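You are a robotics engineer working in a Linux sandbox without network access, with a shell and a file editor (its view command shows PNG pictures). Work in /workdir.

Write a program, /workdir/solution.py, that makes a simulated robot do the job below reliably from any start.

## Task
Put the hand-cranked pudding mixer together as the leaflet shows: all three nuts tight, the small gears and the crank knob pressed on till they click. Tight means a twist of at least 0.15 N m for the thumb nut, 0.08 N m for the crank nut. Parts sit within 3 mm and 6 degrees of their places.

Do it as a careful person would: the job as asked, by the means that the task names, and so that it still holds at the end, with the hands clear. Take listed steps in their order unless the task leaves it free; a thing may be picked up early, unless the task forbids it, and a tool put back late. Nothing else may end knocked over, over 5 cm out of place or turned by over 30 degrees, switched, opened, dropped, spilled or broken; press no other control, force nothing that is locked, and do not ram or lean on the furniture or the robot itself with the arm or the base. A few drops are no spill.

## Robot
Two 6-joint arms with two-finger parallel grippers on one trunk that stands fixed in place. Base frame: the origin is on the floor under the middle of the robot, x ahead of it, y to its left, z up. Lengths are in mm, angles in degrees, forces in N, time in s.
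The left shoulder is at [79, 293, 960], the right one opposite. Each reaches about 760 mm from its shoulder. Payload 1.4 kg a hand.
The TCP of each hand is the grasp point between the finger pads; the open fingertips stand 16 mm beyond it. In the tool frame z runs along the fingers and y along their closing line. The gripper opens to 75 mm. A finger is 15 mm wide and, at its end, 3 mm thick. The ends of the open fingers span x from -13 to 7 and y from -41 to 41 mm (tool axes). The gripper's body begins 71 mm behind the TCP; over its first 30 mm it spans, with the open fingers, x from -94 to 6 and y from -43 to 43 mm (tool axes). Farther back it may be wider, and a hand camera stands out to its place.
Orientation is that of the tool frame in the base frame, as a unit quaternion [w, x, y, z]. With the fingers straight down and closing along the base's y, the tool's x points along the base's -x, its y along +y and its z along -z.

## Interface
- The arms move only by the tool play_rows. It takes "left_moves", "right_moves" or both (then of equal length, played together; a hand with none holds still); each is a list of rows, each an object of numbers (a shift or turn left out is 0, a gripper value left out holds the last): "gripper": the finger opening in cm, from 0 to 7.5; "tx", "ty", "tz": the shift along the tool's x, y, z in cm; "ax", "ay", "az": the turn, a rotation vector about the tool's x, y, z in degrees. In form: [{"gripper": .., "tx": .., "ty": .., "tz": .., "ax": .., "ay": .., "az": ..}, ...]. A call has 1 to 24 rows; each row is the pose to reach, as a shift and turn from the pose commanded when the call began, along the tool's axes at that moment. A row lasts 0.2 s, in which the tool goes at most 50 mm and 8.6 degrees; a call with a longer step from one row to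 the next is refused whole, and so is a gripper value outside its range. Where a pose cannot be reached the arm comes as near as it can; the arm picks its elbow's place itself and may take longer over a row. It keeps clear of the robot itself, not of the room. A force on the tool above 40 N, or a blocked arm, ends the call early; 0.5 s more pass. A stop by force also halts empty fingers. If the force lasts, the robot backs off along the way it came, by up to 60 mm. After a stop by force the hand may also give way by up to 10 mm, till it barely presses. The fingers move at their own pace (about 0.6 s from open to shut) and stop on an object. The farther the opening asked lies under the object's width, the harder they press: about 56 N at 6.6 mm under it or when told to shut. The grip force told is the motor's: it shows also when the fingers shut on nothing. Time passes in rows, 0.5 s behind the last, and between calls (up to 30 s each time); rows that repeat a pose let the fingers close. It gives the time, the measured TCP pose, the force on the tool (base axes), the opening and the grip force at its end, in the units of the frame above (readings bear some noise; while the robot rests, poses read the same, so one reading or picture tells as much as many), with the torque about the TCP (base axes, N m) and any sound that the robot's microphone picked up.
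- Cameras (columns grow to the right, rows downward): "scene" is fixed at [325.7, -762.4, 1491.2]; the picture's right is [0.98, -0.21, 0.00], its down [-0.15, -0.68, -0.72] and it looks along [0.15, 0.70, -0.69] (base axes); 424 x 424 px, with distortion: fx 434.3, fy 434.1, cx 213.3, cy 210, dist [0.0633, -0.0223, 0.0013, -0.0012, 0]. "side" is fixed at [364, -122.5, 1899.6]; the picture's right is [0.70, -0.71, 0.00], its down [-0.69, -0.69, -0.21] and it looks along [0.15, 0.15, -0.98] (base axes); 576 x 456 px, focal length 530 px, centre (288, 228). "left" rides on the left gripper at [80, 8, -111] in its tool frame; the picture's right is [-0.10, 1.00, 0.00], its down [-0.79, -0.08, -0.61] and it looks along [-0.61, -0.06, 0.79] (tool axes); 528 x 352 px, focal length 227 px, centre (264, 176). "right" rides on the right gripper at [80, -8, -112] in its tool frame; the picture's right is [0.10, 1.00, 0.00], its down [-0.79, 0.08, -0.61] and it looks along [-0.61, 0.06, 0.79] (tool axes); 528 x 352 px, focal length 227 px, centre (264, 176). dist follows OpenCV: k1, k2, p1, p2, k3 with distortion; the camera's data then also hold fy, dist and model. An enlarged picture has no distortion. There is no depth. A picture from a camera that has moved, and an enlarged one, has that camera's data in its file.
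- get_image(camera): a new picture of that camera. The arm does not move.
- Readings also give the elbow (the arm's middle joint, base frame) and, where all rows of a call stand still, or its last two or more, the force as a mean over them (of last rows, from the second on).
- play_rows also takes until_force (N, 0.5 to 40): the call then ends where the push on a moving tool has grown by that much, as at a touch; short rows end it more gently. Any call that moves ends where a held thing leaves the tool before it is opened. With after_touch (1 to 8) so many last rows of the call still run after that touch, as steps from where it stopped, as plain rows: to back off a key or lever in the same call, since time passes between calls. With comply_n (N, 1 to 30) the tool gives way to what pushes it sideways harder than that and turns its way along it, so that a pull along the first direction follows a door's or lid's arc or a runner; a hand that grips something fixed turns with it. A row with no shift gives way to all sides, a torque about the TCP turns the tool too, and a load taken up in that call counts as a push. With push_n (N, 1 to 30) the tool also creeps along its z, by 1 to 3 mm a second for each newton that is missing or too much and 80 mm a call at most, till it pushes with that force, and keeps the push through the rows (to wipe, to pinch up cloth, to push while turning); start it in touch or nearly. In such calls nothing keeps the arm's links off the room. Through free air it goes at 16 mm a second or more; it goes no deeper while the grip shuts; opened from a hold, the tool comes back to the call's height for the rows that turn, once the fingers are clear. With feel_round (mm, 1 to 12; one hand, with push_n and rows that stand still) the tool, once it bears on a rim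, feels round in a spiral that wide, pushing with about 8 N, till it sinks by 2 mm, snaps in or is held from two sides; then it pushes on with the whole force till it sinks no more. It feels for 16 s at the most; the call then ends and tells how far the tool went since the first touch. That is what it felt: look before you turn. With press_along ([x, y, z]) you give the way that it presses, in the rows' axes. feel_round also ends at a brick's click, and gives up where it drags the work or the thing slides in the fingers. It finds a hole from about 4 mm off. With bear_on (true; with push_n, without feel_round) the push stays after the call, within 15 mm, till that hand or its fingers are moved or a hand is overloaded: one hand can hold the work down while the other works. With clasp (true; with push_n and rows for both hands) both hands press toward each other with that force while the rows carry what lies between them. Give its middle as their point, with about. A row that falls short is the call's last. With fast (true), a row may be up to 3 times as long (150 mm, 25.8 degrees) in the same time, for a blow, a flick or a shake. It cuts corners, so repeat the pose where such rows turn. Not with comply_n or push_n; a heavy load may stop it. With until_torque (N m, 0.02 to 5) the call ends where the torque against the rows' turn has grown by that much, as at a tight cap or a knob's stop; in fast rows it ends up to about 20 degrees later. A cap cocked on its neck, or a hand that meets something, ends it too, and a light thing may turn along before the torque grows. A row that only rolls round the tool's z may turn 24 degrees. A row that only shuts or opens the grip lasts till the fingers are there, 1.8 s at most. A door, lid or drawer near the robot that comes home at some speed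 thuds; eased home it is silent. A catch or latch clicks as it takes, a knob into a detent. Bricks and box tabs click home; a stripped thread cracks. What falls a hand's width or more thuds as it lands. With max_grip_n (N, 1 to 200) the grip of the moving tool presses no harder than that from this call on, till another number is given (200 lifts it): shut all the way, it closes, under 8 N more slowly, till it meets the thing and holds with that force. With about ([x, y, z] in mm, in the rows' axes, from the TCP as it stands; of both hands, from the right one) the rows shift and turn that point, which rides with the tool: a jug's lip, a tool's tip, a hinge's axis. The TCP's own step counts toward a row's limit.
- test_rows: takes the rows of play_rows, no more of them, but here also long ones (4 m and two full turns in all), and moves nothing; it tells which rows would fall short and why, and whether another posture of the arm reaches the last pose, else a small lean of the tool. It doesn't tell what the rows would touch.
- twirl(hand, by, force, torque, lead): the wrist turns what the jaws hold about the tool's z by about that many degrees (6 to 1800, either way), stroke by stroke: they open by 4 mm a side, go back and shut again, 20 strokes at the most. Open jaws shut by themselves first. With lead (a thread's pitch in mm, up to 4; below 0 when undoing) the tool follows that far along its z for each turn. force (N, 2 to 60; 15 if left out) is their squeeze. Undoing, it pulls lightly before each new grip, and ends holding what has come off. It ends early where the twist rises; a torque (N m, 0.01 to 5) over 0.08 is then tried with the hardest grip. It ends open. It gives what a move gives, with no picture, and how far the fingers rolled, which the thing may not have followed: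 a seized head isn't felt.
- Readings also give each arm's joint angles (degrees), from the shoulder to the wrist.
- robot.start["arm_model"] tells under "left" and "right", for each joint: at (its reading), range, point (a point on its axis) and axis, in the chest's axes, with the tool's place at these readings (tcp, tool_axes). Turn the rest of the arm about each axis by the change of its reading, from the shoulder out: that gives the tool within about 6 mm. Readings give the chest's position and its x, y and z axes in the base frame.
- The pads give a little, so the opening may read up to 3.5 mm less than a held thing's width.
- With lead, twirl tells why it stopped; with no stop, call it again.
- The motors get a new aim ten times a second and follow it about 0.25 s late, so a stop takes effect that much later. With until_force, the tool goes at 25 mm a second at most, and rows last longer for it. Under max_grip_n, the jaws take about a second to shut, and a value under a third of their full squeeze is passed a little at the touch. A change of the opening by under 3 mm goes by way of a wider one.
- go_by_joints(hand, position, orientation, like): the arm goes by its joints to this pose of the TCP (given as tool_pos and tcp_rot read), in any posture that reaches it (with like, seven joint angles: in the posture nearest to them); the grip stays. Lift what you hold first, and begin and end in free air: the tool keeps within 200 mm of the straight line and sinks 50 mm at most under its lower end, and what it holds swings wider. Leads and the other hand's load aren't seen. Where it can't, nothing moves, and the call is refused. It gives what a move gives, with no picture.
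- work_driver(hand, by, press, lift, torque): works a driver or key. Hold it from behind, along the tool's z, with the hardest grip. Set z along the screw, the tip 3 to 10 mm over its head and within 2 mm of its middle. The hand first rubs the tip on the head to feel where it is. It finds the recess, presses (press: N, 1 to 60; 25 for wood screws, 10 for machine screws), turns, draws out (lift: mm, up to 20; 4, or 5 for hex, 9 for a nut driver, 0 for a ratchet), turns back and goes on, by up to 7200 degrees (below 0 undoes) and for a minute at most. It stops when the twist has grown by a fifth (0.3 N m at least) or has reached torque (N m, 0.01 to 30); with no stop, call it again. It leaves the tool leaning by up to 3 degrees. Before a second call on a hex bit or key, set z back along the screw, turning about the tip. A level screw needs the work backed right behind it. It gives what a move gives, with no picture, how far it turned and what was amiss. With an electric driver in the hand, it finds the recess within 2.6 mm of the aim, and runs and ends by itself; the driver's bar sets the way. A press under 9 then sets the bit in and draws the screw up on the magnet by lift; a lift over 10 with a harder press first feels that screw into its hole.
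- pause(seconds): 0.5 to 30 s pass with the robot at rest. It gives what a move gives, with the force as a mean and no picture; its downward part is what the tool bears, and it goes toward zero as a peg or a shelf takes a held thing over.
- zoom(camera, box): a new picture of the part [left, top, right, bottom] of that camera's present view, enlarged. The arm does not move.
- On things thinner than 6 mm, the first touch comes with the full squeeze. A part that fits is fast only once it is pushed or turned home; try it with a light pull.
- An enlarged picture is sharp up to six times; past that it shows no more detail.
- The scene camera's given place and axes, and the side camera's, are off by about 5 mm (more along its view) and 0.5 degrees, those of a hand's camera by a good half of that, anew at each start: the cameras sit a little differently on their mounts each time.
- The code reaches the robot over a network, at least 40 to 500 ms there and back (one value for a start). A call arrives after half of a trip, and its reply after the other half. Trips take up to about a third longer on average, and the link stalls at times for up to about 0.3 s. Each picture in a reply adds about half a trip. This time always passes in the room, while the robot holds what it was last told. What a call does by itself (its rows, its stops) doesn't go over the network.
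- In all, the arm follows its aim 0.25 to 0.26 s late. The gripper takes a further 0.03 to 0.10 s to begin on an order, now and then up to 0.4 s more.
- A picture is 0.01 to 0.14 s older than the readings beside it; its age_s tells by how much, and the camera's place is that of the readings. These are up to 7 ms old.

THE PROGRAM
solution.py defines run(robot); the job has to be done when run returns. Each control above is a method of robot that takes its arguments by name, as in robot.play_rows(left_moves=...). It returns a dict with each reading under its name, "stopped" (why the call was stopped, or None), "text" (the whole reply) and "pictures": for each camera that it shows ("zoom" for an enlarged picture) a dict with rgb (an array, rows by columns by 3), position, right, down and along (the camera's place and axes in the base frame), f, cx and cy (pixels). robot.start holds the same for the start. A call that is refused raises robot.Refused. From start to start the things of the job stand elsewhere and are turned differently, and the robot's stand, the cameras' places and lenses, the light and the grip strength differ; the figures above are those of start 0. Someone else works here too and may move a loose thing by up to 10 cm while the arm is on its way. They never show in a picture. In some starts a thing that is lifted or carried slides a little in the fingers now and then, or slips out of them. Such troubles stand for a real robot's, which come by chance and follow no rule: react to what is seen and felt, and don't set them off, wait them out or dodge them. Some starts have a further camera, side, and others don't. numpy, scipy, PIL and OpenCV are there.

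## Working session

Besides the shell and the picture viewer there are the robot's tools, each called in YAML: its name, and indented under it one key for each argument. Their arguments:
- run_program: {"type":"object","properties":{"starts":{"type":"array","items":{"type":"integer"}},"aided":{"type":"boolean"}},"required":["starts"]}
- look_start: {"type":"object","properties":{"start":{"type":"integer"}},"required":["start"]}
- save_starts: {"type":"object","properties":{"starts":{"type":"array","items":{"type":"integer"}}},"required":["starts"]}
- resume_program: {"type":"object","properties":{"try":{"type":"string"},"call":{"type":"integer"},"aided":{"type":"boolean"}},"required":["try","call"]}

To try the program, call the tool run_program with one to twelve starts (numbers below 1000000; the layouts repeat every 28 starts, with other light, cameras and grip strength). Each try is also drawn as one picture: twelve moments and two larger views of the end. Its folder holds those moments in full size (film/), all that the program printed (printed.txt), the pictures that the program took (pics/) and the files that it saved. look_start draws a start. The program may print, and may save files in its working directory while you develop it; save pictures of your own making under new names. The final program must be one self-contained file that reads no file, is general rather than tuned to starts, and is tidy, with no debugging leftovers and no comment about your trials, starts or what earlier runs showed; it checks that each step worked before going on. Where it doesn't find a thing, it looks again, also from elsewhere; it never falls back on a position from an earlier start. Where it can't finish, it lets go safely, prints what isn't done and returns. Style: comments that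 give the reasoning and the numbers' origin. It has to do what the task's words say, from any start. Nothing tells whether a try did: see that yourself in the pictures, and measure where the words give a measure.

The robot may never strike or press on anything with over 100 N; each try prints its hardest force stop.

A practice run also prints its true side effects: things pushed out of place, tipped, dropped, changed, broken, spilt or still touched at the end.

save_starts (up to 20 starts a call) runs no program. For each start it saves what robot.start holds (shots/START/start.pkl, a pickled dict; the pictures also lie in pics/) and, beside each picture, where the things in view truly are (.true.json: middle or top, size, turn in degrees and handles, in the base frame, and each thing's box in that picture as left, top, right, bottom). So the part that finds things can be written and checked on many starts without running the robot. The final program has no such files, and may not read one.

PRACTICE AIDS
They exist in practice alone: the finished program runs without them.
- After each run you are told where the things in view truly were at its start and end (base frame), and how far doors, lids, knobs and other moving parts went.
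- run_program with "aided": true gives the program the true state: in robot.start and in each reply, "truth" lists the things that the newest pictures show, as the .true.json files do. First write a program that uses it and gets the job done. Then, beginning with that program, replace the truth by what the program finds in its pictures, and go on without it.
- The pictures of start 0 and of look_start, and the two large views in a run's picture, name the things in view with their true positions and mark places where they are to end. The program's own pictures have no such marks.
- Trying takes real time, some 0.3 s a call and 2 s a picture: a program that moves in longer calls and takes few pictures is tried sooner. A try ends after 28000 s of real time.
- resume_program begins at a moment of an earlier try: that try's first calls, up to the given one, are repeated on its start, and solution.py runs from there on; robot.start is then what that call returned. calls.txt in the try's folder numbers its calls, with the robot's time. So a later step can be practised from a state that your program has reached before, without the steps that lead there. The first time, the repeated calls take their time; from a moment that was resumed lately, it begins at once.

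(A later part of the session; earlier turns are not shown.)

```bash
cd /workdir && sed -n 1560,2050p solution.py
```

```text
    found = []
    for thing in things:
        points = apply(thing.T, thing.kind.rim)[:, None, :2]
        from_middle, from_ears = (lengths(points - these).min(0) for these in (middles, ears))
        near = from_middle[1:].min() < min(97 if thing.kind.handles else 88, from_middle[0])
        if thing.kind.handles:
            near |= from_middle[-1] < 112 or from_ears[-2:].min() < 42
            near |= thing.kind.height > 60 and (from_middle.min() < 108 or from_ears.min() < 38)
        if near:
            found.append(thing)
    return found


# ======================================================================================
# Where in some views a kind of thing may stand
# ======================================================================================

@functools.lru_cache(None)
def usual_outline(kind, azimuth, slant):
    """The edges, about the kind's middle, that show from a camera's usual distance in that direction.

    Their weights are dealt into columns by the way they run in the picture: a mere line then
    agrees with one column only."""
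    R = rot([0, 0, azimuth]) @ rot([0, slant, 0])
    eye = kind.middle + 330 * R @ UP
    points, tangents, weights = kind.shape.edges(eye)
    shown = np.flatnonzero(~kind.shape.hides(eye, points))
    ways = np.round(np.arctan2(tangents @ R[:, 1], tangents @ R[:, 0]) / (math.pi / 4)) % 4
    columns = [shown[ways[shown] == way] for way in range(4)]
    columns = [some for some in columns if weights[some].sum() > 0.09 * weights[shown].sum()]
    rows = [some[np.linspace(0, len(some) - 1, 64 // len(columns)).astype(int)] for some in columns]
    dealt = np.kron(np.eye(len(rows)), np.ones((len(rows[0]), 1)))
    rows = np.concatenate(rows)
    edges = points[rows] - kind.middle, tangents[rows], dealt * weights[rows, None]
    return [part.astype(np.float32) for part in edges]


def standing_out(view, middles, kind):
    """How much (0 to 1) a squat part there would differ in colour from all round it, the same way."""
    scales = view.f / view.local(middles)[:, 2]
    pixels, rays = view.pixels(middles)[:, None], scales[:, None, None] * ring(1, 12)
    inner, outer = (sample(view.blurred(2.5), pixels + radius * rays) + 12
                    for radius in (0.55 * kind.extent, math.hypot(kind.extent, kind.height / 2) + 5))
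    steps = np.log(inner / outer)
    steps -= 0.6 * brightness(steps)[..., None]     # shadows alter the brightness, and hardly the hue
    alike = np.sort(np.einsum("ijk,ik->ij", steps, unit(np.einsum("ijk->ik", steps))), 1)[:, 2].clip(0)
    return alike / (alike + 0.25)


class Chart:
    """How well a kind's outline agrees with some views, at upright poses all over an area (x0, x1, y0, y1)."""

    def __init__(self, kind, area, floors):
        self.kind, self.step = kind, 10.0 if kind is TRAY else float(np.clip(kind.extent / 8, 2.5, 6.5))
        turns = math.ceil(math.radians(kind.period) * kind.extent / self.step / 1.5) if kind.period > 60 else 1
        self.yaws = np.arange(turns) * kind.period / turns
        grid = np.meshgrid(np.arange(*area[:2], self.step), np.arange(*area[2:], self.step), [0.0], indexing="ij")
        self.places = np.stack(grid, -1).reshape(-1, 3)
        self.places[:, 2] = floors.under(self.places)
        self.total = np.zeros((turns, *grid[0].shape[:2]), np.float32)
        self.count = np.zeros(len(self.places))

    def add(self, view):
        """Take in a view in which the known things are blotted out."""
        kind, middles = self.kind, self.places + self.kind.height / 2 * UP
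        sights = unit(view.eye - middles)
        near = np.flatnonzero((sights[:, 2] > 0.47) & (sights @ view.T[:3, 2] < -0.5))
        free = np.zeros(len(near))
        for aside in at_height(ring(0.6 * kind.extent, 5), 0):
            u, v = view.pixels(middles[near] + aside).T
            inside = (u >= 0) & (u < view.size[0]) & (v >= 0) & (v < view.size[1])
            free[inside] += view.free[v[inside].astype(int), u[inside].astype(int)] / 5
        shown = near[free > (0.5 if kind.extent < 60 else 0.3)]
        # Places that are seen from nearly the same direction share one outline.
        azimuths = np.round(np.degrees(np.arctan2(sights[shown, 1], sights[shown, 0])) / 20).astype(int) % 18
        groups = azimuths + 18 * np.round(np.degrees(np.arccos(sights[shown, 2])) / 12).astype(int)
        scores = np.zeros((len(self.yaws), len(middles)), np.float32)
        for group in np.unique(groups).tolist():
            members = shown[groups == group]
            poses = np.tile(np.eye(4), (len(members), 1, 1))
            poses[:, :3, 3] = self.places[members]
            for k, yaw in enumerate(self.yaws):
                poses[:, :3, :3] = rot([0, 0, yaw])
                edges = usual_outline(kind, round(group - yaw / 20) % 18 * 20, group // 18 * 12)
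                columns = np.maximum(view.agreement(edges, poses, 0.6 * self.step), 0.02)
                scores[k, members] = np.exp(np.log(columns).mean(1))
        if kind.period <= 60 and len(shown):
            scores[0, shown] += 0.5 * standing_out(view, middles[shown], kind)
        # The views disagree by some millimetres, so each may have its best place a little aside.
        square = np.ones((2 * round(3.5 / self.step) + 1,) * 2, np.uint8)
        for total, layer in zip(self.total, scores.reshape(self.total.shape)):
            total += cv2.dilate(layer, square)
        self.count += cv2.dilate(scores[0].reshape(self.total.shape[1:]), square).ravel() > 0

    def guesses(self, count):
        """Things at the best poses. A tray is nearly square, and the ends of a part on its side are much
        alike, so these are also tried the other way round."""
        total = self.total.reshape(len(self.yaws), -1)
        poses = np.tile(np.eye(4), (len(self.places), 1, 1))
        poses[:, :3, 3] = self.places
        poses[:, :3, :3] = np.array([rot([0, 0, yaw]) for yaw in self.yaws])[total.argmax(0)]
        best = peaks(poses, total.max(0) / (self.count + 0.7), count, max(12.0, 0.15 * self.kind.extent))
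        spins = (0, 90) if self.kind is TRAY else (0, 180) if 0 < self.kind.lean < 135 else (0,)
        return [(score, Thing(self.kind, turned @ pose(-self.kind.middle)))
                for T, score in best for turned in spun([T], spins)]


def propped(thing, relief):
    """The same thing where it would come to rest on what is under it: on the plane that is lowest at its middle."""
    middle, points = apply(thing.T, thing.kind.middle), apply(thing.T, thing.kind.points)
    rows = np.c_[(points - middle)[:, :2], np.ones(len(points))]
    bounds = [(-0.4, 0.4), (-0.4, 0.4), (None, None)]
    *slope, rise = linprog([0, 0, 1], -rows, points[:, 2] - relief.under(points), bounds=bounds).x
    step = np.r_[rise * UP, np.degrees(np.arctan([slope[1], -slope[0], 0]))]
    return Thing(thing.kind, nudged(thing.T @ pose(thing.kind.middle), step) @ pose(-thing.kind.middle))


def weakest_side(views, thing):
    """How well the views bear out that one of a large thing's four sides which they bear out least.
    Straight edges are all about, and two or three of them may well happen to fit."""
    sums, half = np.zeros((2, 4)), np.abs(thing.kind.rim - thing.kind.middle).max(0)[:2]
    for view in views:
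        points, tangents, weights = view.outline(thing.shape, thing.T)
        x, y = ((points - thing.kind.middle)[:, :2] / half).T
        dealt = np.c_[x > 0.7, x < -0.7, y > 0.7, y < -0.7] * weights[:, None]
        if len(points) >= 8:
            scores = view.agreement((points, tangents, dealt), thing.T[None], 2.5, 2000)
            sums += dealt.sum(0) * np.r_[scores, np.ones((1, 4))]
    return float(((sums[0] + 0.5) / (sums[1] + 5)).min())


def table_bounds(views, things):
    """The box (low corner, high corner) that is known to be table. The robot stands square to it.

    Its edges at the front and the sides are the first strong lines beyond all that stands on it."""
    middles = np.array([apply(thing.T, thing.kind.middle) for thing in things])
    bounds = np.array([middles.min(0), middles.max(0)])[:, :2]
    known, steps = [(thing.shape, thing.T) for thing in things], np.arange(4, 400, 2.0)
    for side, axis in ((0, 0), (0, 1), (1, 1)):
        out, along = np.eye(3)[axis] * (2 * side - 1), np.eye(3)[1 - axis]
        points = np.linspace(*bounds[:, 1 - axis], 120)[:, None] * along + bounds[side, axis] * abs(out) + TABLE * UP
        poses = np.array([pose(step * out) for step in steps])
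        line = points, np.tile(along, (120, 1)), np.ones(120)
        scores = sum(view.without(known).agreement(line, poses, 2) for view in views)
        if scores.max() > 0.5:
            bounds[side, axis] += out[axis] * steps[np.argmax(scores > 0.8 * scores.max())]
    return bounds


def overlap(a, b):
    """Whether two things can't both be there. Anything may stand on a tray."""
    if (a.kind is TRAY) != (b.kind is TRAY) or norm((a.T - b.T)[:2, 3]) > 400:
        return False
    outlines = [apply(thing.T, thing.kind.rim)[:, :2].astype(np.float32) for thing in (a, b)]
    outlines = [cv2.convexHull(outline) for outline in outlines]
    return cv2.intersectConvexConvex(*outlines)[0] > 0.25 * min(map(cv2.contourArea, outlines))


# ======================================================================================
# Finding the things
# ======================================================================================

class Lookout:
    """Knows where the things are, by looking at them."""

    def __init__(self, robot):
        self.robot = robot
        self.arms = [Arm(robot, "left"), Arm(robot, "right")]
        self.things, self.bowl = [], None
        self.mounted = []       # the parts that are on the bowl, and go where it goes
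        self.middle = None      # where the bowl first stood
        self.table = None       # the corners of the stretch that is known to be table
        self.furthest = 700.0   # the leaflet stands behind this x
        self.last_seen = None   # where the part that went missing was
        self.lost = set()       # the kinds of which that has happened
        self.must_search = True
        self.busy = self.arms[0]        # the arm that is not parked

    def relief(self, but=(), level=TABLE):
        return Relief([thing for thing in self.things if thing not in but], level)

    def unknown_level(self):
        """What has not been found may stand anywhere, and on a tray: this is how high it reaches."""
        return TABLE + max([kind.height + 8 for kind in self.missing() if kind.handles], default=0)

    def loose(self):
        return [thing for thing in self.things if thing.kind.handles and thing not in self.mounted]

    def go(self, arm, T, opening=None):
        for other in self.arms:
            if other is not arm:
                self.park(other)
        self.busy = arm
        # Loose things may have been moved unseen, so on a long way an empty hand clears them all.
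        tallest = max([thing.kind.height + 10 for thing in self.loose()], default=0)
        far = norm((T - arm.T)[:2, 3]) > 50
        least = max(TABLE + tallest * (far and not arm.held), self.unknown_level() + 12)
        arm.follow(way_to(arm, T, self.relief([arm.held]), least, opening), opening)

    def park(self, arm):
        """Out to the side and high up, clear of the other arm and of the cameras' view."""
        T = pose(arm.linkage.base + [150, 190 * arm.side, 30], facing(50 * arm.side))
        if norm(arm.T[:3, 3] - T[:3, 3]) > 60:
            arm.follow(way_to(arm, T, self.relief([arm.held]), self.unknown_level() + 12))

    def bowl_guesses(self, views):
        """Likely places of the bowl: green patches with its round outline."""
        poses = poses_at(np.arange(250, 850, 6), np.arange(-600, 600, 6), [TABLE], [0])
        scores = np.zeros(len(poses))
        for view in views:
            points, tangents, weights = view.outline(self.bowl.shape, upright([550, 0, TABLE]))
            wall = np.abs(np.hypot(points[:, 0], points[:, 1]) - 84) < 12
            red, green, blue = view.blurred(1.5).transpose(2, 0, 1) + 10
            mint = ((green > 1.08 * red) & (green > blue)).astype(np.float32)
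            mint = cv2.GaussianBlur(mint, (0, 0), 40 * view.scale([550, 0, TABLE]))
            share = sample(mint, view.pixels(poses[:, :3, 3] + 55 * UP))
            outline = view.agreement((points[wall], tangents[wall], weights[wall]), poses, 4, 80)
            scores = np.maximum(scores, (outline + 0.5 * share) * view.shows(poses[:, :3, 3] + 55 * UP))
        return [T for T, _ in peaks(poses, scores, 3, 80)]

    def sight_bowl(self, view, yaw_known):
        """Fit the bowl in a view whose direction may be 9 degrees off."""
        shape, fits = self.bowl.shape, []
        yaws = [0] if yaw_known else range(0, 180, 10)
        swings = np.array([view.T @ pose(R=rot([x, y, 0])) @ inv(view.T)
                           for x in np.arange(-9, 9.1, 0.6) for y in np.arange(-9, 9.1, 0.6)])
        for yaw in yaws:
            T = self.bowl.T @ upright([0, 0, 0], yaw)
            scores = view.agreement(view.outline(shape, T), swings @ T, 2.5)
            fits += [(score, T) for T, score in peaks(swings @ T, scores, 2, 4)]
        fits = [fit([view], shape, T, [20, 20, 20, 4, 4, 6], reach=reach)
                for _, T in sorted(fits, key=lambda pair: -pair[0])[:4] for reach in (4, 9)]
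        best = max(fits, key=lambda found: found.score)
        # The rim's two edges are 3.7 mm apart, and a fit can take one for the other.
        tries = [fit([view], shape, shifted(best.T, 3 * way * axis), [20, 20, 20, 4, 4, 6], reach=2)
                 for axis in view.T[:3, :3].T for way in (-1, 1)]
        return max(tries + [best], key=lambda found: found.score)

    def learn_arms(self):
        """Find the bowl, and learn the arms' errors by seeing it from postures that differ a lot."""
        for arm in self.arms:
            self.park(arm)
        fixed = [View(self.robot.get_image(camera=name)["pictures"][name])
                 for name in ("scene", "side") if name in self.robot.start["pictures"]]
        self.bowl = Thing(BOWL, upright([550, 0, TABLE]))
        guesses, sightings = self.bowl_guesses(fixed), []
        self.bowl.T = guesses.pop(0)
        for arm in sorted(self.arms, key=lambda arm: norm(arm.linkage.base - self.bowl.T[:3, 3])):
            used, pictures, seen = [], [], 0
            while seen < 6:
                middle = self.bowl.T[:3, 3] + 50 * UP
                options = viewpoints(arm, middle, (300, 380), self.relief(level=self.unknown_level()), middle[0] + 100)
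                if len(used) > 14 or not options:
                    raise Trouble(f"the {arm.name} hand's camera does not find the bowl")
                if used:
                    T, q, _, _ = max(options, key=lambda o: min(norm((o[1] - q) * [2, 1, 1, 1, 1, 0.5]) for q in used))
                else:
                    T, q, _, _ = min(options, key=lambda o: abs(o[2]) + abs(o[3] - 15))
                used.append(q)
                self.go(arm, T, 75)
                view = arm.picture()
                pictures.append(view)
                found = self.sight_bowl(view, bool(sightings))
                if found.score > 0.45:
                    close = arm.close_up(apply(found.T, self.bowl.shape.corners), 6)
                    arm.compare_mount()
                    found = fit([close], self.bowl.shape, close.T @ inv(view.T) @ found.T, [10, 10, 10, 3, 3, 3])
                    view = close
                if found.score < 0.55:
                    if not sightings and guesses:
                        self.bowl.T, used = guesses.pop(0), []
                    continue
                if not sightings:
                    self.bowl.T = upright([*found.T[:2, 3], TABLE], yaw_of(found.T))
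                turn = np.kron(np.eye(2), view.T[:3, :3])
                # Neighbouring edge samples err alike, so a fit is less sure than its sum says.
                covariance = 9 * np.linalg.inv(turn.T @ found.info @ turn + 0.01 * np.eye(6))
                q = arm.linkage.joints(view.told @ inv(arm.told_mount), nearest=True)
                sightings.append((arm, q, inv(view.T) @ found.T, covariance))
                seen += 1
                if seen in (1, 6):
                    arm.find_mount(pictures)
                self.bowl.T = calibrate(self.arms, sightings, self.bowl.T)
        self.things.append(self.bowl)
        self.middle = self.bowl.T[:3, 3]
        self.furthest = self.middle[0] + 100

    # ---- the table ----

    def on_table(self, point):
        """How far inside the stretch that is known to be table a point lies."""
        return min(*(point[:2] - self.table[0]), *(self.table[1] - point[:2]))

    def missing(self):
        return [kind for kind in (BOWL, TRAY, TUBE) + PARTS
                if sum(thing.kind.part is kind for thing in self.things) < kind.count]

    def lose(self, thing):
        """The thing is not where it was thought to be."""
        self.things = [other for other in self.things if other is not thing]
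        self.mounted = [other for other in self.mounted if other is not thing]
        self.last_seen, self.must_search = apply(thing.T, thing.kind.middle), True
        self.lost.add(thing.kind.part)

    def look_from_above(self, point, turn=0.0, distances=(300, 360, 430), arm=None):
        """Bring a hand's camera over a point, turned about so from the arm. Returns the arm, if it can."""
        arm = arm or reach_of(self.arms, point)[0]
        options = viewpoints(arm, point, distances, self.relief([arm.held], self.unknown_level()), self.furthest)
        if not options:
            return None
        self.go(arm, min(options, key=lambda option: abs(option[2] - turn) + 3 * abs(option[3])
                         + norm((option[0] @ arm.mount)[:3, 3] - point))[0])
        return arm

    def confirm(self, views, guesses):
        """Fit the guessed things in each of the views that show them. Returns their scores: halfway
        between the mean and the best of the views, since something not yet known may hide them in some."""
        fits = [[] for _ in guesses]
        for view in views:
            for thing, found in zip(guesses, fits):
                kind = thing.kind
                outline = apply(thing.T, kind.rim + kind.height / 2 * UP)
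                middle = outline.mean(0)
                if unit(view.eye - middle)[2] > 0.45 and view.frames(outline).any() and \
                        view.shows(outline, self.blockers(view, middle)).mean() > (0.6 if kind.extent < 60 else 0.35):
                    radius, swing = max(7.0, kind.extent / 10), 45 if kind.period <= 90 else 12
                    found.append((self.search(view, thing, radius, swing), view))
        scores = []
        for thing, found in zip(guesses, fits):
            best = max([best for best, _ in found] + [Fit(thing.T)], key=lambda best: best.score)
            scores.append((best.score + sum(best.score for best, _ in found) / (len(found) + 0.2)) / 2)
            large = thing.kind.extent > 60 and scores[-1] > 0.35
            if large:       # one view may show no more of it than a straight edge
                best = fit([view for _, view in found], thing.shape, best.T, [8, 8, 1, 0.3, 0.3, 3], reach=4)
            thing.T = best.T if lean_of(thing.T) > 2.5 else upright([*best.T[:2, 3], thing.T[2, 3]], yaw_of(best.T))
            if large:
                scores[-1] = (scores[-1] + min(weakest_side(views, thing), 0.7)) / 2
        return scores

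    def guesses(self, kinds, views, area, count):
        """The likeliest things of those kinds in an area, so many of each, with their scores. Parts stand on the
        table or on a tray, but one that has been dropped may lie on any flat thing, or in the bowl."""
        level = TABLE + (40 if any(kind in self.lost for kind in kinds) else 6)
        decks = [apply(thing.T, deck) for thing in self.things for deck in thing.shape.decks]
        decks = [deck for deck in decks if deck[:, 2].max() < level]
        charts = [Chart(kind, area, Relief(decks=decks)) for kind in kinds]
        for view in views if charts else ():
            view = view.without([(thing.shape, thing.T) for thing in self.things], decks)
            for chart in charts:
                chart.add(view)
        return [guess for chart in charts for guess in chart.guesses(count)]

    def ranked(self, views, guesses):
        return sorted(zip(self.confirm(views, guesses), guesses), key=lambda pair: -pair[0])

    def recognise(self, views, area, sure):
        """Add the things not yet found that the views show. The large ones go first: they give the
        height at which the small ones stand, and their edges are then no longer taken for others."""
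        for kinds, count in (((TRAY,), 14), ((LID, COVER, BRIDGE), 14), (PARTS + (TUBE,), 20)):
            kinds = [kind for kind in self.missing() if kind in kinds and kind not in self.lost]
            for score, thing in self.ranked(views, [thing for _, thing in self.guesses(kinds, views, area, count)]):
                wanted = score > sure and thing.kind in self.missing()
                if wanted and not any(overlap(thing, other) for other in self.things):
                    self.things.append(thing)

    def lying_anyhow(self, kinds, views, area, count):
        """Guesses at a lost part in each of those stances, flat or leaning on what is under it; best first."""
        guesses, relief = self.guesses(kinds, views, area, count), self.relief()
        guesses = [(score, thing) for score, thing in guesses if self.on_table(apply(thing.T, thing.kind.middle)) > -5]
        leaning = [(score, propped(thing, relief)) for score, thing in guesses]
        guesses += [(score, thing) for score, thing in leaning if lean_of(thing.T) > 2.5]
        scores = self.confirm(views, [thing for _, thing in guesses])
        return [guesses[k][1] for k in np.argsort([-rough - fine for (rough, _), fine in zip(guesses, scores)])]

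    def refit(self, views, thing):
        """Fit a guessed part freely, however its teeth may be turned. Returns a score and the part's pose."""
        part, T = thing.kind.part, thing.T @ thing.kind.stance
        shape, blockers = Group([(thing.shape, inv(thing.kind.stance))]), self.blockers(views[0], T[:3, 3])
        spins = np.arange(5) * part.period / 5 if 0 < part.period < 180 else [0]
        fits = [fit(views, shape, T, [4, 4, 4, 5, 5, 5], blockers, 3) for T in spun([T], spins)]
        T = max(fits, key=lambda found: found.score).T
        # The views disagree by up to 3 mm. A tray's rim bears out the long sides of a nut on edge, but not its ends.
        return np.mean([fit([view], shape, T, [2, 2, 2, 1, 1, 1], blockers, 3.5).weakest for view in views]), T

    def examine(self, part, point, turns=(-50, 50)):
        """Close looks from several sides tell whether a lost part is near that point, and how it lies."""
        views = []
        for turn in turns:
            arm = self.look_from_above(point, turn, (220, 280, 360))
            views += [arm.close_up([point], max(part.extent, part.height / 2) + 35)] if arm else []
        guesses = self.lying_anyhow(stances(part, True), views, (point[:2, None] + [-35, 35]).ravel(), 2)
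        fits = [self.refit(views, thing) for thing in guesses[:20]]
        score, T = max(fits, key=lambda pair: pair[0], default=(0, None))
        if score < 0.34:
            return False
        thing = as_it_lies(part, T)
        rim = apply(thing.T, thing.kind.rim)
        floor = self.relief().under(rim.mean(0))
        if np.abs(rim[:, 2] - floor).max() < 4:     # within the fit's error, it lies flat
            thing.T = upright([*thing.T[:2, 3], floor], yaw_of(thing.T))
        self.things.append(thing)
        return True

    def recover(self, part, views, area, examined):
        """Examine the three likeliest places of a lost part; a place gets a second chance from other sides."""
        points = []
        for thing in self.lying_anyhow(stances(part), views, area, 8):
            point = apply(thing.T, thing.kind.middle)
            times = sum(kind is part and norm(point - other) < 25 for kind, other in examined)
            if times < 2 and len(points) < 3 and all(norm(point - other) > 30 for other in points):
                points.append(point)
                examined.append((part, point))
                if self.examine(part, point, (0, -100, 100) if times else (-50, 50)):
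                    return

    def find_missing(self):
        """Look round where a part was last seen, then all over the table, then again from other sides."""
        # The table is 1.2 m wide, with the bowl near its middle; no hand reaches beyond x = 800.
        table = [np.array([x, self.middle[1] + y, TABLE]) for k, y in enumerate((400, 190, -20, -230, -440))
                 for x in (370, 480, 590, 700)[::1 if k % 2 else -1]]
        area = [230, 800, self.middle[1] - 660, self.middle[1] + 640]
        rounds = [([point + [0, aside, 0] for point in table], turn, area, sure)
                  for aside, turn, sure in ((0, 0, 0.5), (90, 50, 0.47), (-70, -50, 0.42))]
        if self.last_seen is not None:
            x, y, _ = self.last_seen
            near = [np.array([x + 75 * k, y, TABLE]) for k in (-1, 0, 1)]
            rounds[:0] = [(near, turn, [x - 170, x + 170, y - 170, y + 170], 0.55) for turn in (0, 50)]
        views, examined = [], []
        for points, turn, area, sure in rounds:
            if not any(kind.handles for kind in self.missing()):
                break
            for point in points:
                arm = self.look_from_above(point, turn)
                views += [arm.overview()] if arm else []
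            self.recognise(views, area, sure)
            for part in self.missing():
                if part in self.lost:
                    self.recover(part, views, area, examined)
            if self.table is None:
                self.table = table_bounds(views, self.things)
        self.last_seen, self.must_search = None, False

    # ---- close looks ----

    def blockers(self, view, point, but=()):
        """The (shape, pose) of the things that may stand between the camera and a point."""
        found, sight = [], (point - view.eye)[:2]
        for thing in self.things:
            if thing not in but and not any(thing is arm.held for arm in self.arms):
                offset = (thing.T[:3, 3] - view.eye)[:2]
                nearest = sight * np.clip(offset @ sight / (sight @ sight), 0, 1)
                if norm(offset - nearest) < np.abs(thing.shape.corners[:, :2]).max() + 70:
                    found.append((thing.shape, thing.T))
        return found

    def search(self, view, thing, radius, swing=12.0, but=()):
        """The best fit of a standing thing within `radius` mm and `swing` degrees of its pose."""
        x, y, z = thing.T[:3, 3]
        blockers = self.blockers(view, thing.T[:3, 3], [thing, *but])
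        extent = np.abs(thing.shape.corners[:, :2]).max()
        swing, step = min(swing, thing.kind.period / 2), max(1.0, radius / 12)
        steps = np.arange(-radius, radius + 0.1, step)
        yaws = np.linspace(-swing, swing, 2 * math.ceil(math.radians(swing) * extent / step / 1.5) + 1)
        T = settled(thing.T)
        poses = poses_at(x + steps, y + steps, [z], yaws) @ pose(R=T[:3, :3])
        scores = view.agreement(view.outline(thing.shape, T, blockers), poses, 0.7 * step)
        spread = [4, 4, *((3, 2, 2) if lean_of(T) > 2.5 else (1.2, 0.4, 0.4)), 6 if thing.kind.period else 0.01]
        fits = [fit([view], thing.shape, T, spread, blockers, reach=1.5 * step) for T, _ in peaks(poses, scores, 2, 3)]
        return max(fits + [Fit(thing.T)], key=lambda found: found.score)

    def look_at(self, arm, thing, radius=7.0):
        """A close look at a standing thing from where the hand is."""
        view = arm.close_up(apply(thing.T, thing.shape.corners), radius + 2)
        found = self.search(view, thing, radius)
        if found.score > 0.45:
            thing.T = found.T if lean_of(thing.T) > 2.5 else levelled(found.T)
        return found.score > 0.45

    def mixer(self):
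        """The bowl with what is firm on it, as one thing."""
        mixer = Thing(BOWL, self.bowl.T)
        mixer.shape = Group([(thing.shape, inv(self.bowl.T) @ thing.T) for thing in self.firm()])
        return mixer

    def firm(self):
        """The beaters wobble, the small gears turn, and so does a nut until it is tight."""
        return [self.bowl] + [thing for thing in self.mounted
                              if thing.tight or thing.kind not in (BEATER, SMALL_GEAR, THUMB_NUT, CRANK_NUT)]

    def shift_mixer(self, T):
        for thing in self.mounted:
```

```bash
cd /workdir && sed -n 2050,2500p solution.py
```

```text
        for thing in self.mounted:
            thing.T = T @ inv(self.bowl.T) @ thing.T
        self.bowl.T = T

    def sight_mixer(self, views, searches=(0, 12)):
        """Fit the mixer where it is thought to be (0) and, if that leaves a doubt, at its best place within
        so many mm. Returns whether it was found."""
        mixer, members, best = self.mixer(), self.firm(), None
        blockers = self.blockers(views[0], mixer.T[:3, 3], members)
        for radius in searches:
            # Its foot grips the table alike all round, so it turns by about a degree for each mm that it slides.
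            T = self.search(views[0], mixer, radius, min(radius + 3, 90), members).T if radius else mixer.T
            # The bare bowl shows its turn by the ears alone; while they are hidden, the last value stands.
            ears = apply(T, [[x, y, 89] for x in (-124, 124) for y in (-17, 17)])
            shows_turn = views[0].shows(ears, blockers).any() or any(thing.kind is BRIDGE for thing in members)
            level = upright([*T[:2, 3], TABLE], yaw_of(T if shows_turn else mixer.T))
            # It stands level on the table, give or take the arm's own 2 mm and 0.6 degrees. Those are
            # taken five times finer, since neighbouring edge samples err alike and so count too much.
            found = fit(views, mixer.shape, T, [4, 4, 0.4, 0.12, 0.12, 2 if shows_turn else 0.01], blockers, 4, level)
            if found.score > (best.score + 0.05 if best else 0.4) and abs(found.T[2, 3] - TABLE) < 8 \
                    and lean_of(found.T) < 3:
                best = found
                if best.score > 0.55 and norm(gap(best.T, mixer.T)[:3]) < 2:
                    break
        if best:
            self.shift_mixer(best.T)
        return bool(best)

    def find_mixer(self):
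        """Look at the mixer from above, and search for it if it has moved. Returns the arm that looks."""
        for turn, distance in ((0, 340), (50, 380), (-50, 380), (0, 260)):
            arm = self.look_from_above(self.bowl.T[:3, 3] + 80 * UP, turn, (distance, distance - 50),
                                       self.busy if self.busy.held else None)
            if arm:
                view = arm.close_up(apply(self.bowl.T, self.bowl.shape.corners), 15)
                if self.sight_mixer([view], [12]) or self.sight_mixer([arm.picture()], [120]):
                    return arm
        raise Trouble("the bowl is not to be found")

    def sight_held(self, arm, view):
        """Measure how the part lies in the fingers. It can slide and turn in the plane between them, and
        spin about its handle."""
        tool, shape = view.T @ inv(arm.mount), arm.held.shape
        blockers = [(other, inv(tool) @ T) for other, T in self.blockers(view, tool[:3, 3])]
        blockers.append((finger_shape(arm.opening + 1.6, edges=False), np.eye(4)))
        view, spread = view.moved(arm.mount), [1, 1, 1, 2, 2, 2]
        best = fit([view], shape, arm.hold, spread, blockers)
        pads, handle = pose([0, 0, 10]), pose(arm.held.kind.handles[arm.grip.handle][0])
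        poses = [poses_at(np.arange(-6, 7, 2), [0], np.arange(-4, 5, 2), [0]) @ T @ inv(handle)
                 for T in spun([arm.hold @ handle], range(-24, 25, 2))]
        for turn in np.arange(-32, 33, 4):
            turned = pads @ pose(R=rot([0, turn, 0])) @ inv(pads) @ arm.hold
            poses.append(poses_at(np.arange(-12, 13, 2), [0], np.arange(-10, 21, 2), [0]) @ turned)
        poses = np.concatenate(poses)
        scores = view.agreement(view.outline(shape, arm.hold, blockers), poses, 1.2)
        for T, _ in peaks(poses, scores, 3, 3):
            slid = fit([view], shape, T, [3, 1, 3, 2, 4, 4], blockers, 3)
            slid = fit([view], shape, slid.T, spread, blockers)
            # A fit can gain by hiding the edges that speak against it, so it must also show as many.
            if slid.score > max(best.score + 0.08, 0.45) and slid.score * slid.seen > best.score * best.seen:
                best = slid
        if best.score > 0.4:
            arm.hold = best.T
        return best.score > 0.25


# ======================================================================================
# Taking, carrying and putting down
# ======================================================================================

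class Handler(Lookout):

    def __init__(self, robot):
        super().__init__(robot)
        self.reserved = []      # outlines on the table within which nothing may be put down
        self.workplace = None   # where the bowl is to stand
        self.hemmed_in = []     # parts that no hand can take until the bowl has made way
        self.staying = []       # parts for which there is no other place
        self.tried = []         # (kind, pose of the tool) of all takings so far
        self.failed = []        # (arm, tilt) of the grips in which the part that is due did not go on

    # ---- one part ----

    def pick(self, thing, arm, grip):
        """Take a standing part. The hand keeps its planned heading where the part is round."""
        yaw = yaw_of(thing.T)

        def tool():
            spin = yaw - yaw_of(thing.T) if thing.kind.spins is ANY else 0
            return settled(thing.T) @ upright([0, 0, 0], spin) @ inv(grip.hold)

        def hover():
            T = hover_over(arm, tool(), grip.rise)
            if T is None:
                raise Trouble(f"the {thing.kind.name} is just out of reach in this grip")
            return T

        self.tried.append((thing.kind, tool()))
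        self.go(arm, hover(), grip.gape)
        arm.approach(hover())
        if not self.look_at(arm, thing, 10):
            self.lose(thing)
            raise Trouble(f"the {thing.kind.name} is not where it was")
        arm.approach(hover())
        arm.move(tool(), pace=8)
        self.look_at(arm, thing, 3)
        for _ in range(2):
            miss = gap(arm.T, tool())
            if norm(miss[:2]) > 1.8 or abs(miss[2]) > 1.5:
                arm.play([nudged(arm.aim, -0.7 * miss)])
        arm.play([arm.aim] * 2, 0)
        if not grip.holds(arm.opening) or gap(arm.T, tool())[2] > 6:
            self.lose(thing)
            raise Trouble(f"the fingers did not get hold of the {thing.kind.name}")
        hold, handle = inv(arm.T) @ thing.T, thing.kind.handles[grip.handle][0]
        # The fingers have drawn the handle to the middle between them.
        arm.hold = shifted(hold, (apply(grip.hold, handle) - apply(hold, handle)) * [0, 1, 0])
        arm.held, arm.grip = thing, grip
        self.lift(arm)
        self.check_hold(arm)
        self.sight_held(arm, arm.close_up(apply(arm.T @ arm.hold, thing.shape.corners), 12))

    def lift(self, arm):
        """Draw the held part straight up, off the table or off the pin that it is on."""
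        T = arm.T @ arm.hold
        points = apply(T, arm.held.kind.points)
        # On the bowl, a lid's edge may be under the cover, and would lift the whole mixer.
        aside = 3 * T[:3, 1] * (arm.held.kind is LID and T[2, 3] > TABLE + 70)
        if aside.any():
            arm.play([shifted(arm.aim, aside)] * 2)
        foot = points[points[:, 2] < points[:, 2].min() + 4]
        self.withdraw(arm, max(15, 6 - self.relief([arm.held]).room(foot, 0)), aside)

    def check_hold(self, arm):
        if not arm.grip.holds(arm.opening):
            raise Trouble(f"the {arm.held.kind.name} has slipped in the fingers")

    def let_go(self, arm):
        thing, grip = arm.held, arm.grip
        thing.T, arm.held = arm.T @ arm.hold, None
        arm.play([arm.aim] * 2, grip.gape)
        arm.settle()
        self.withdraw(arm, grip.rise)

    def withdraw(self, arm, rise, aside=0.0):
        """Straight up, or as far as the arm's reach allows."""
        for height in np.arange(rise, 0, -4):
            hover = hover_over(arm, shifted(arm.T, aside), height)
            if hover is not None:
                arm.move(hover, pace=8)
                return

    def set_down(self, arm, T):
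        tool = T @ inv(arm.hold)
        self.go(arm, shifted(tool, 12 * UP))
        arm.approach(shifted(tool, 8 * UP), 2)
        arm.move(shifted(tool, -2 * UP), pace=2.5)
        self.let_go(arm)

    def put_down(self, arm, T):
        thing = arm.held
        self.set_down(arm, T)
        floor = self.relief([thing]).under(apply(T, thing.kind.middle))
        thing.T = upright([*thing.T[:2, 3], floor], yaw_of(thing.T))
        if not self.look_at(arm, thing, 10):
            self.lose(thing)
            raise Trouble(f"the {thing.kind.name} did not stay where it was put down")

    def put_away(self, arm):
        """Put the held part on a free spot that the hand reaches as it now holds it: flat or, if it has
        turned too far in the fingers for that, as it comes."""
        thing, relief = arm.held, self.relief([arm.held])
        grip = copy.copy(arm.grip)
        grip.hold = arm.hold
        hand = pose(R=facing(0, grip.tilt / 2))
        lowest = apply(hand, body_of(arm, grip.gape))[:, 2].min() - 2
        askew = shifted(hand @ arm.hold, -apply(hand @ arm.hold, thing.kind.middle) * [1, 1, 0] - lowest * UP)
        for stance in (pose(-thing.kind.middle), askew):
            for rank, (_, spot) in enumerate(self.spots(thing, thing.T[:3, 3], relief)):
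                move = bringing([Move(0, arm, grip)], self.free_poses(thing, spot, relief, stance), 25, relief)
                if move and move.cost < 4 + rank / 10:
                    return self.put_down(arm, move.goal)
        raise Trouble(f"there is no place to put the {thing.kind.name}")

    def takes(self, thing, makeshift=False):
        """The ways to take a part, best first. A way that has been tried counts as worse."""
        takes = takings(self.arms, thing.kind, thing.T, self.relief([thing]), makeshift)
        for take in takes:
            take.cost += 1.5 * self.failed.count((take.arm, take.grip.tilt))
        for kind, tool in self.tried:
            if kind is thing.kind and norm((tool - thing.T)[:3, 3]) < 150:
                for take in takes:
                    apart = gap(thing.T @ inv(take.grip.hold), tool)
                    take.cost += 2.0 * (norm(apart[:3]) < 20 and norm(apart[3:]) < 25)
        return sorted(takes, key=lambda take: take.cost)

    def ways_to_take(self, thing):
        """The best ways to take a part; whatever is in the way of all of them is set aside first."""
        for _ in range(3):
            takes = self.takes(thing)
            if not takes or takes[0].cost > 6.5:
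                takes = sorted(takes + self.takes(thing, makeshift=True), key=lambda take: take.cost)
            if takes:
                return takes
            others = sorted((other for other in self.loose() if other is not thing),
                            key=lambda other: norm(other.T[:3, 3] - thing.T[:3, 3]))[:5]
            for blocker in others + [None]:
                relief = self.relief([thing] + ([blocker] if blocker else others))
                takes = takings(self.arms, thing.kind, thing.T, relief, True)
                if takes:
                    break
            else:
                break
            hand = apply(thing.T @ inv(takes[0].grip.hold), hand_points(75, 1))
            self.reserved.append(cv2.convexHull(hand[:, :2].astype(np.float32)))
            try:
                self.set_aside(blocker or others[0])
            finally:
                self.reserved.pop()
        if takings(self.arms, thing.kind, thing.T, self.relief([self.bowl, *self.mounted, *self.loose()]), True):
            self.hemmed_in, self.workplace = [thing], None
        raise Trouble(f"no hand can take the {thing.kind.name}")

    def spots(self, thing, wanted, relief):
        """Free places for a part, best first: handy for the arm that works at `wanted`."""
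        arm, found = reach_of(self.arms, wanted)[0], []
        middle = thing.kind.middle
        for x in range(280, 640, 20):
            for y in range(-800, 801, 20):
                spot = np.array([x, y, 0.0])
                floor = float(relief.under(spot))
                if floor < TABLE + 5 and self.on_table(spot) > 25 and norm(apply(thing.T, middle)[:2] - spot[:2]) > 30:
                    far = norm((spot - arm.linkage.base)[:2])
                    cost = max(far - 420, 300 - far, 0) / 30 + norm((spot - wanted)[:2]) / 400
                    cost += 0.8 * sum(relief.under(spot, beside) > floor + 9 for beside in (44, 60))
                    found.append((cost, spot + floor * UP))
        return sorted(found, key=lambda pair: pair[0])

    def free_poses(self, thing, spot, relief, stance):
        """The poses in that stance on a spot at which a part would lie flat and clear of all else."""
        def is_free(T):
            rim, heights = apply(T, thing.kind.rim), relief.under(apply(T, thing.kind.points), 14)
            return heights.max() < spot[2] + 0.5 and min(map(self.on_table, rim[::4])) > 5 and not any(
                cv2.pointPolygonTest(outline, (float(x), float(y)), True) > -12
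                for outline in self.reserved for x, y, _ in rim[::2])

        return list(filter(is_free, (upright(spot, yaw_of(thing.T) + yaw) @ stance for yaw in ANY)))

    def set_aside(self, thing, wanted=None, onward=None):
        """Put a part on a free spot that is handy for going to `wanted`. If the way it is turned
        matters, `onward` tells how awkward a pose is for what comes next."""
        takes, relief = self.ways_to_take(thing), self.relief([thing])
        best, tried = None, 0
        for cost, spot in self.spots(thing, self.workplace[:3, 3] if wanted is None else wanted, relief):
            if best and (best.cost < cost + takes[0].cost + 0.5 or tried > 12):
                break
            poses = self.free_poses(thing, spot, relief, pose(-thing.kind.middle))
            tried += bool(poses)
            for more, goals in [(onward(T), [T]) for T in poses] if onward else [(0, poses)]:
                if goals and (not best or takes[0].cost + cost + more < best.cost):
                    move = bringing(takes[:60], goals, 25, relief)
                    if move and (not best or move.cost + cost + more < best.cost):
                        best = Move(move.cost + cost + more, move.arm, move.grip, move.goal)
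        if not best:
            self.staying.append(thing)
            raise Trouble(f"there is no place to put the {thing.kind.name}")
        self.put_down(best.arm, self.take_for(thing, best))

    def stand_up(self, thing):
        """Tip a fallen part over toward upright and put it on a free spot; where no hand can do that
        from where it lies, only move it."""
        kind, relief, best = thing.kind, self.relief([thing]), None

        def ease_of_tipping(T):
            return min([take.cost + tippings(take.grip)[0][0] for take in takings(self.arms, kind, T, relief)
                        if tippings(take.grip)], default=30)

        # Of the takes that differ only in their heading, the best will do.
        takes = {(take.arm, take.grip.handle, take.grip.tilt, kind.lean < 180 and take.grip.hold[1, 1] > 0): take
                 for take in self.ways_to_take(thing)[::-1]}
        options = sorted(((take.cost + cost, take, T) for take in takes.values() for cost, T in tippings(take.grip)),
                         key=lambda option: option[0])
        # It might roll a little, so it keeps away from the table's edge.
        spots = [(cost / 2, spot) for cost, spot in self.spots(thing, thing.T[:3, 3], relief)
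                 if self.on_table(spot) > 50 and relief.under(spot, 32) < spot[2] + 0.5]
        for far, spot in spots[::len(spots) // 60 + 1]:
            for cost, take, tipped in options:
                if not best or far + cost < best.cost - 1:
                    goals = self.free_poses(thing, spot, relief, tipped)
                    move = bringing([Move(far + cost, take.arm, take.grip)], goals, 25, relief)
                    if move and (not best or move.cost < best.cost):
                        best = move
        if not best or best.cost > 16 and not thing.moved:
            thing.moved = True
            return self.set_aside(thing, thing.T[:3, 3], ease_of_tipping)
        self.pick(thing, best.arm, best.grip)
        # A part on its head is round, and the hand keeps its planned heading however the part is turned.
        self.set_down(best.arm, best.goal @ upright([0, 0, 0], yaw_of(inv(best.grip.hold) @ best.arm.hold)))
        self.lose(thing)
        self.must_search = not self.examine(kind.part, apply(thing.T, kind.middle) * [1, 1, 0] + TABLE * UP)
        if self.must_search:
            raise Trouble(f"the {kind.name} did not stay where it was put down")

    def take_for(self, thing, move):
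        """Take the part, and return its goal: a round one's is turned so that the hand's heading is as planned."""
        self.pick(thing, move.arm, move.grip)
        goal = move.goal
        if thing.kind.spins is ANY:
            goal = levelled(goal, yaw_of(goal @ inv(move.grip.hold) @ move.arm.hold))
        return goal

    def align(self, arm, seat, above, looks=2, away=np.zeros(3)):
        """Bring the held part to `above` mm over its seat (a pose in the bowl's frame), by sight."""
        def tool():
            return shifted(self.bowl.T @ seat, above * UP) @ inv(arm.hold)

        for _ in range(looks):
            arm.approach(tool(), 2, away)
            self.sight_both(arm)
        arm.approach(tool(), 1, away)

    def sight_both(self, arm):
        """See the held part and the mixer from the same place, so that the arm's errors cancel."""
        wide = arm.picture()
        close = arm.close_up(apply(arm.T @ arm.hold, arm.held.shape.corners), 12)
        wide.T = close.T
        self.check_hold(arm)
        if not self.sight_held(arm, close):
            raise Trouble(f"the {arm.held.kind.name} can't be made out in the fingers")
        wide.cover = close.cover = arm.cover()
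        if not self.sight_mixer([wide, close]):
            raise Trouble("the bowl is not where it was")

    # ---- the bowl ----

    def choose_workplace(self):
        """Where the bowl should stand, so that an upright hand can turn all three nuts: it does so
        between 330 and 430 mm from its arm's foot, and reaches 460 mm at the most."""
        start, options = levelled(self.bowl.T), []
        others = [thing for thing in self.things if thing not in [self.bowl] + self.mounted]
        for dx in range(-260, 91, 10):
            for dy in range(-120, 121, 15):
                for turn in range(-90, 91, 15):
                    T = nudged(start, np.array([dx, dy, 0, 0, 0, turn]))
                    far = [reach_of(self.arms, apply(T, [x, 0, 0]))[1] for x in (-STUD, 0, STUD)]
                    lids = max(reach_of(self.arms, apply(T, [0, y, 0]))[1] for y in (-60, 60))
                    other = max(norm((T[:3, 3] - arm.linkage.base)[:2]) for arm in self.arms)
                    cost = sum(max(r - 430, 330 - r, 0) for r in far) / 14
                    cost += max(other - 500, 0) / 40 + max(lids - 480, 0) / 30
                    makes_way = all(norm((thing.T - T)[:2, 3]) > norm((thing.T - start)[:2, 3]) + 40
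                                    for thing in self.hemmed_in)
                    cost += 10 * (not makes_way) + math.hypot(dx, dy) / 200 + abs(turn) / 50
                    # Its foot has a radius of 76 mm, and it creeps by some 25 mm while the nuts are turned.
                    if T[0, 3] > self.table[0, 0] + 105 and T[0, 3] < self.middle[0] + 10:
                        options.append((cost, T))
        best = None
        for cost, T in sorted(options, key=lambda pair: pair[0]):
            if best and best[0] <= cost:
                break
            swept = swept_by(slide_poses(start, T), others)
            if all(thing.kind.handles and thing not in self.hemmed_in + self.staying for thing in swept):
                cost += sum({BRIDGE: 5.0, LID: 3.0, BEATER: 2.0}.get(thing.kind, 0.8) for thing in swept)
                if (not best or cost < best[0]) and self.rim_grip(T, swept):
                    best = cost, T, swept
        if not best:
            raise Trouble("there is no place within reach for the bowl")
        return best[1]

    def rim_grip(self, T, but=()):
        """The best (arm, pose of the tool on the bowl) for sliding the bowl to T."""
        relief, on_bowl = self.relief([self.bowl, *self.mounted, *but]), Relief(self.mounted)
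        poses, found = slide_poses(levelled(self.bowl.T), T), []
        for arm in self.arms:
            for grip in rim_grips():
                if (arm.joints_for(shifted(poses[0] @ grip, 45 * UP)) is not None
                        and strain(arm, poses[0] @ grip, 30, on_bowl) is not None):
                    costs = [strain(arm, P @ grip, 30, relief) for P in poses[:-1:4] + poses[-1:]]
                    if None not in costs:
                        # Pulled by the point that leads, the bowl follows without twisting the grip.
                        leads = unit(poses[0][:3, :3] @ (grip[:3, 3] * [1, 1, 0])) @ unit(T[:3, 3] - poses[0][:3, 3])
                        found.append((max(costs) - leads, arm, grip))
        return min(found, key=lambda option: option[0])[1:] if found else None

    def at_workplace(self):
        miss = gap(self.bowl.T, self.workplace)
        return norm(miss[:2]) < 25 and abs(miss[5]) < 12

    def bring_bowl(self):
        self.workplace = self.choose_workplace()
        if self.at_workplace() and not self.hemmed_in:
            return
        poses = slide_poses(levelled(self.bowl.T), self.workplace)
        track = np.concatenate([ring(112, at=T[:2, 3]) for T in poses] + [footprint(poses[-1])])
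        self.reserved.append(cv2.convexHull(track.astype(np.float32)))
        try:
            for thing in sorted(swept_by(poses, self.loose()), key=lambda thing: thing.T[0, 3]):
                self.set_aside(thing)
        finally:
            self.reserved.pop()
        found = self.rim_grip(self.workplace)
        if not found:
            raise Trouble("no hand can take the bowl's rim")
        arm, grip = found

        def tool(back=0):
            return levelled(self.bowl.T) @ grip @ pose([0, 0, -back])

        self.go(arm, tool(35), 30)
        arm.approach(tool(35))
        if not self.sight_mixer([arm.picture()]):
            raise Trouble("the bowl is not where it was")
        arm.approach(tool(30))
        arm.move(tool(), pace=8)
        arm.play([arm.aim] * 2, 0)
        held = inv(arm.T) @ self.bowl.T
        self.workplace[2, 3] = self.bowl.T[2, 3]
        path = slide_poses(levelled(self.bowl.T), self.workplace)
        aims = [arm.aim]
        for T in path:
            aims += between(aims[-1], arm.aim_for(shifted(T @ grip, 1.0 * UP)), 8)
        arm.play(aims[1:] + aims[-1:])
        self.shift_mixer(levelled(arm.T @ held))
        arm.play([arm.aim] * 2, 30)
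        arm.move(arm.T @ pose([0, 0, -35]), pace=8)
        self.hemmed_in = []
        self.find_mixer()


# ======================================================================================
# Putting the mixer together
# ======================================================================================

class Step:
    """One picture of the leaflet. The seats are poses on the bowl, or on the part `on`.

    Heights over the seat, from the parts' sizes: at `arrival` the part first comes alongside
    something, at `entry` it meets its pin, and a nut comes to `rest` on its thread. It passes what is
    alongside `swerve` mm farther out. A part that goes on two pins has them `span` mm from its middle."""

    def __init__(self, kind, seats, entry, arrival=0, on=None, swerve=0, span=0, clicks=False,
                 rest=0, pitch=0, torque=0):
        self.kind, self.seats, self.entry, self.arrival = kind, seats, entry, max(entry, arrival)
        self.on, self.swerve, self.span, self.clicks = on, swerve, span, clicks
        self.rest, self.pitch, self.torque = rest, pitch, torque

    def has_started(self, offset):
        """Whether a part at this offset from its seat is on its pin, or on both."""
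        height = offset[2] + self.span * abs(math.radians(offset[4]))
        return height < max(self.entry - 3, (self.entry + self.rest) / 2)
```

```bash
cd /workdir && cp -r src /tmp/src_bak13 && cp solution.py /tmp/solution_final_A.py && grep -n "debug\|truth" solution.py | head; md5sum solution.py
```

```text
02eb43a1cc0a42b241d96c477b651f81  solution.py
```

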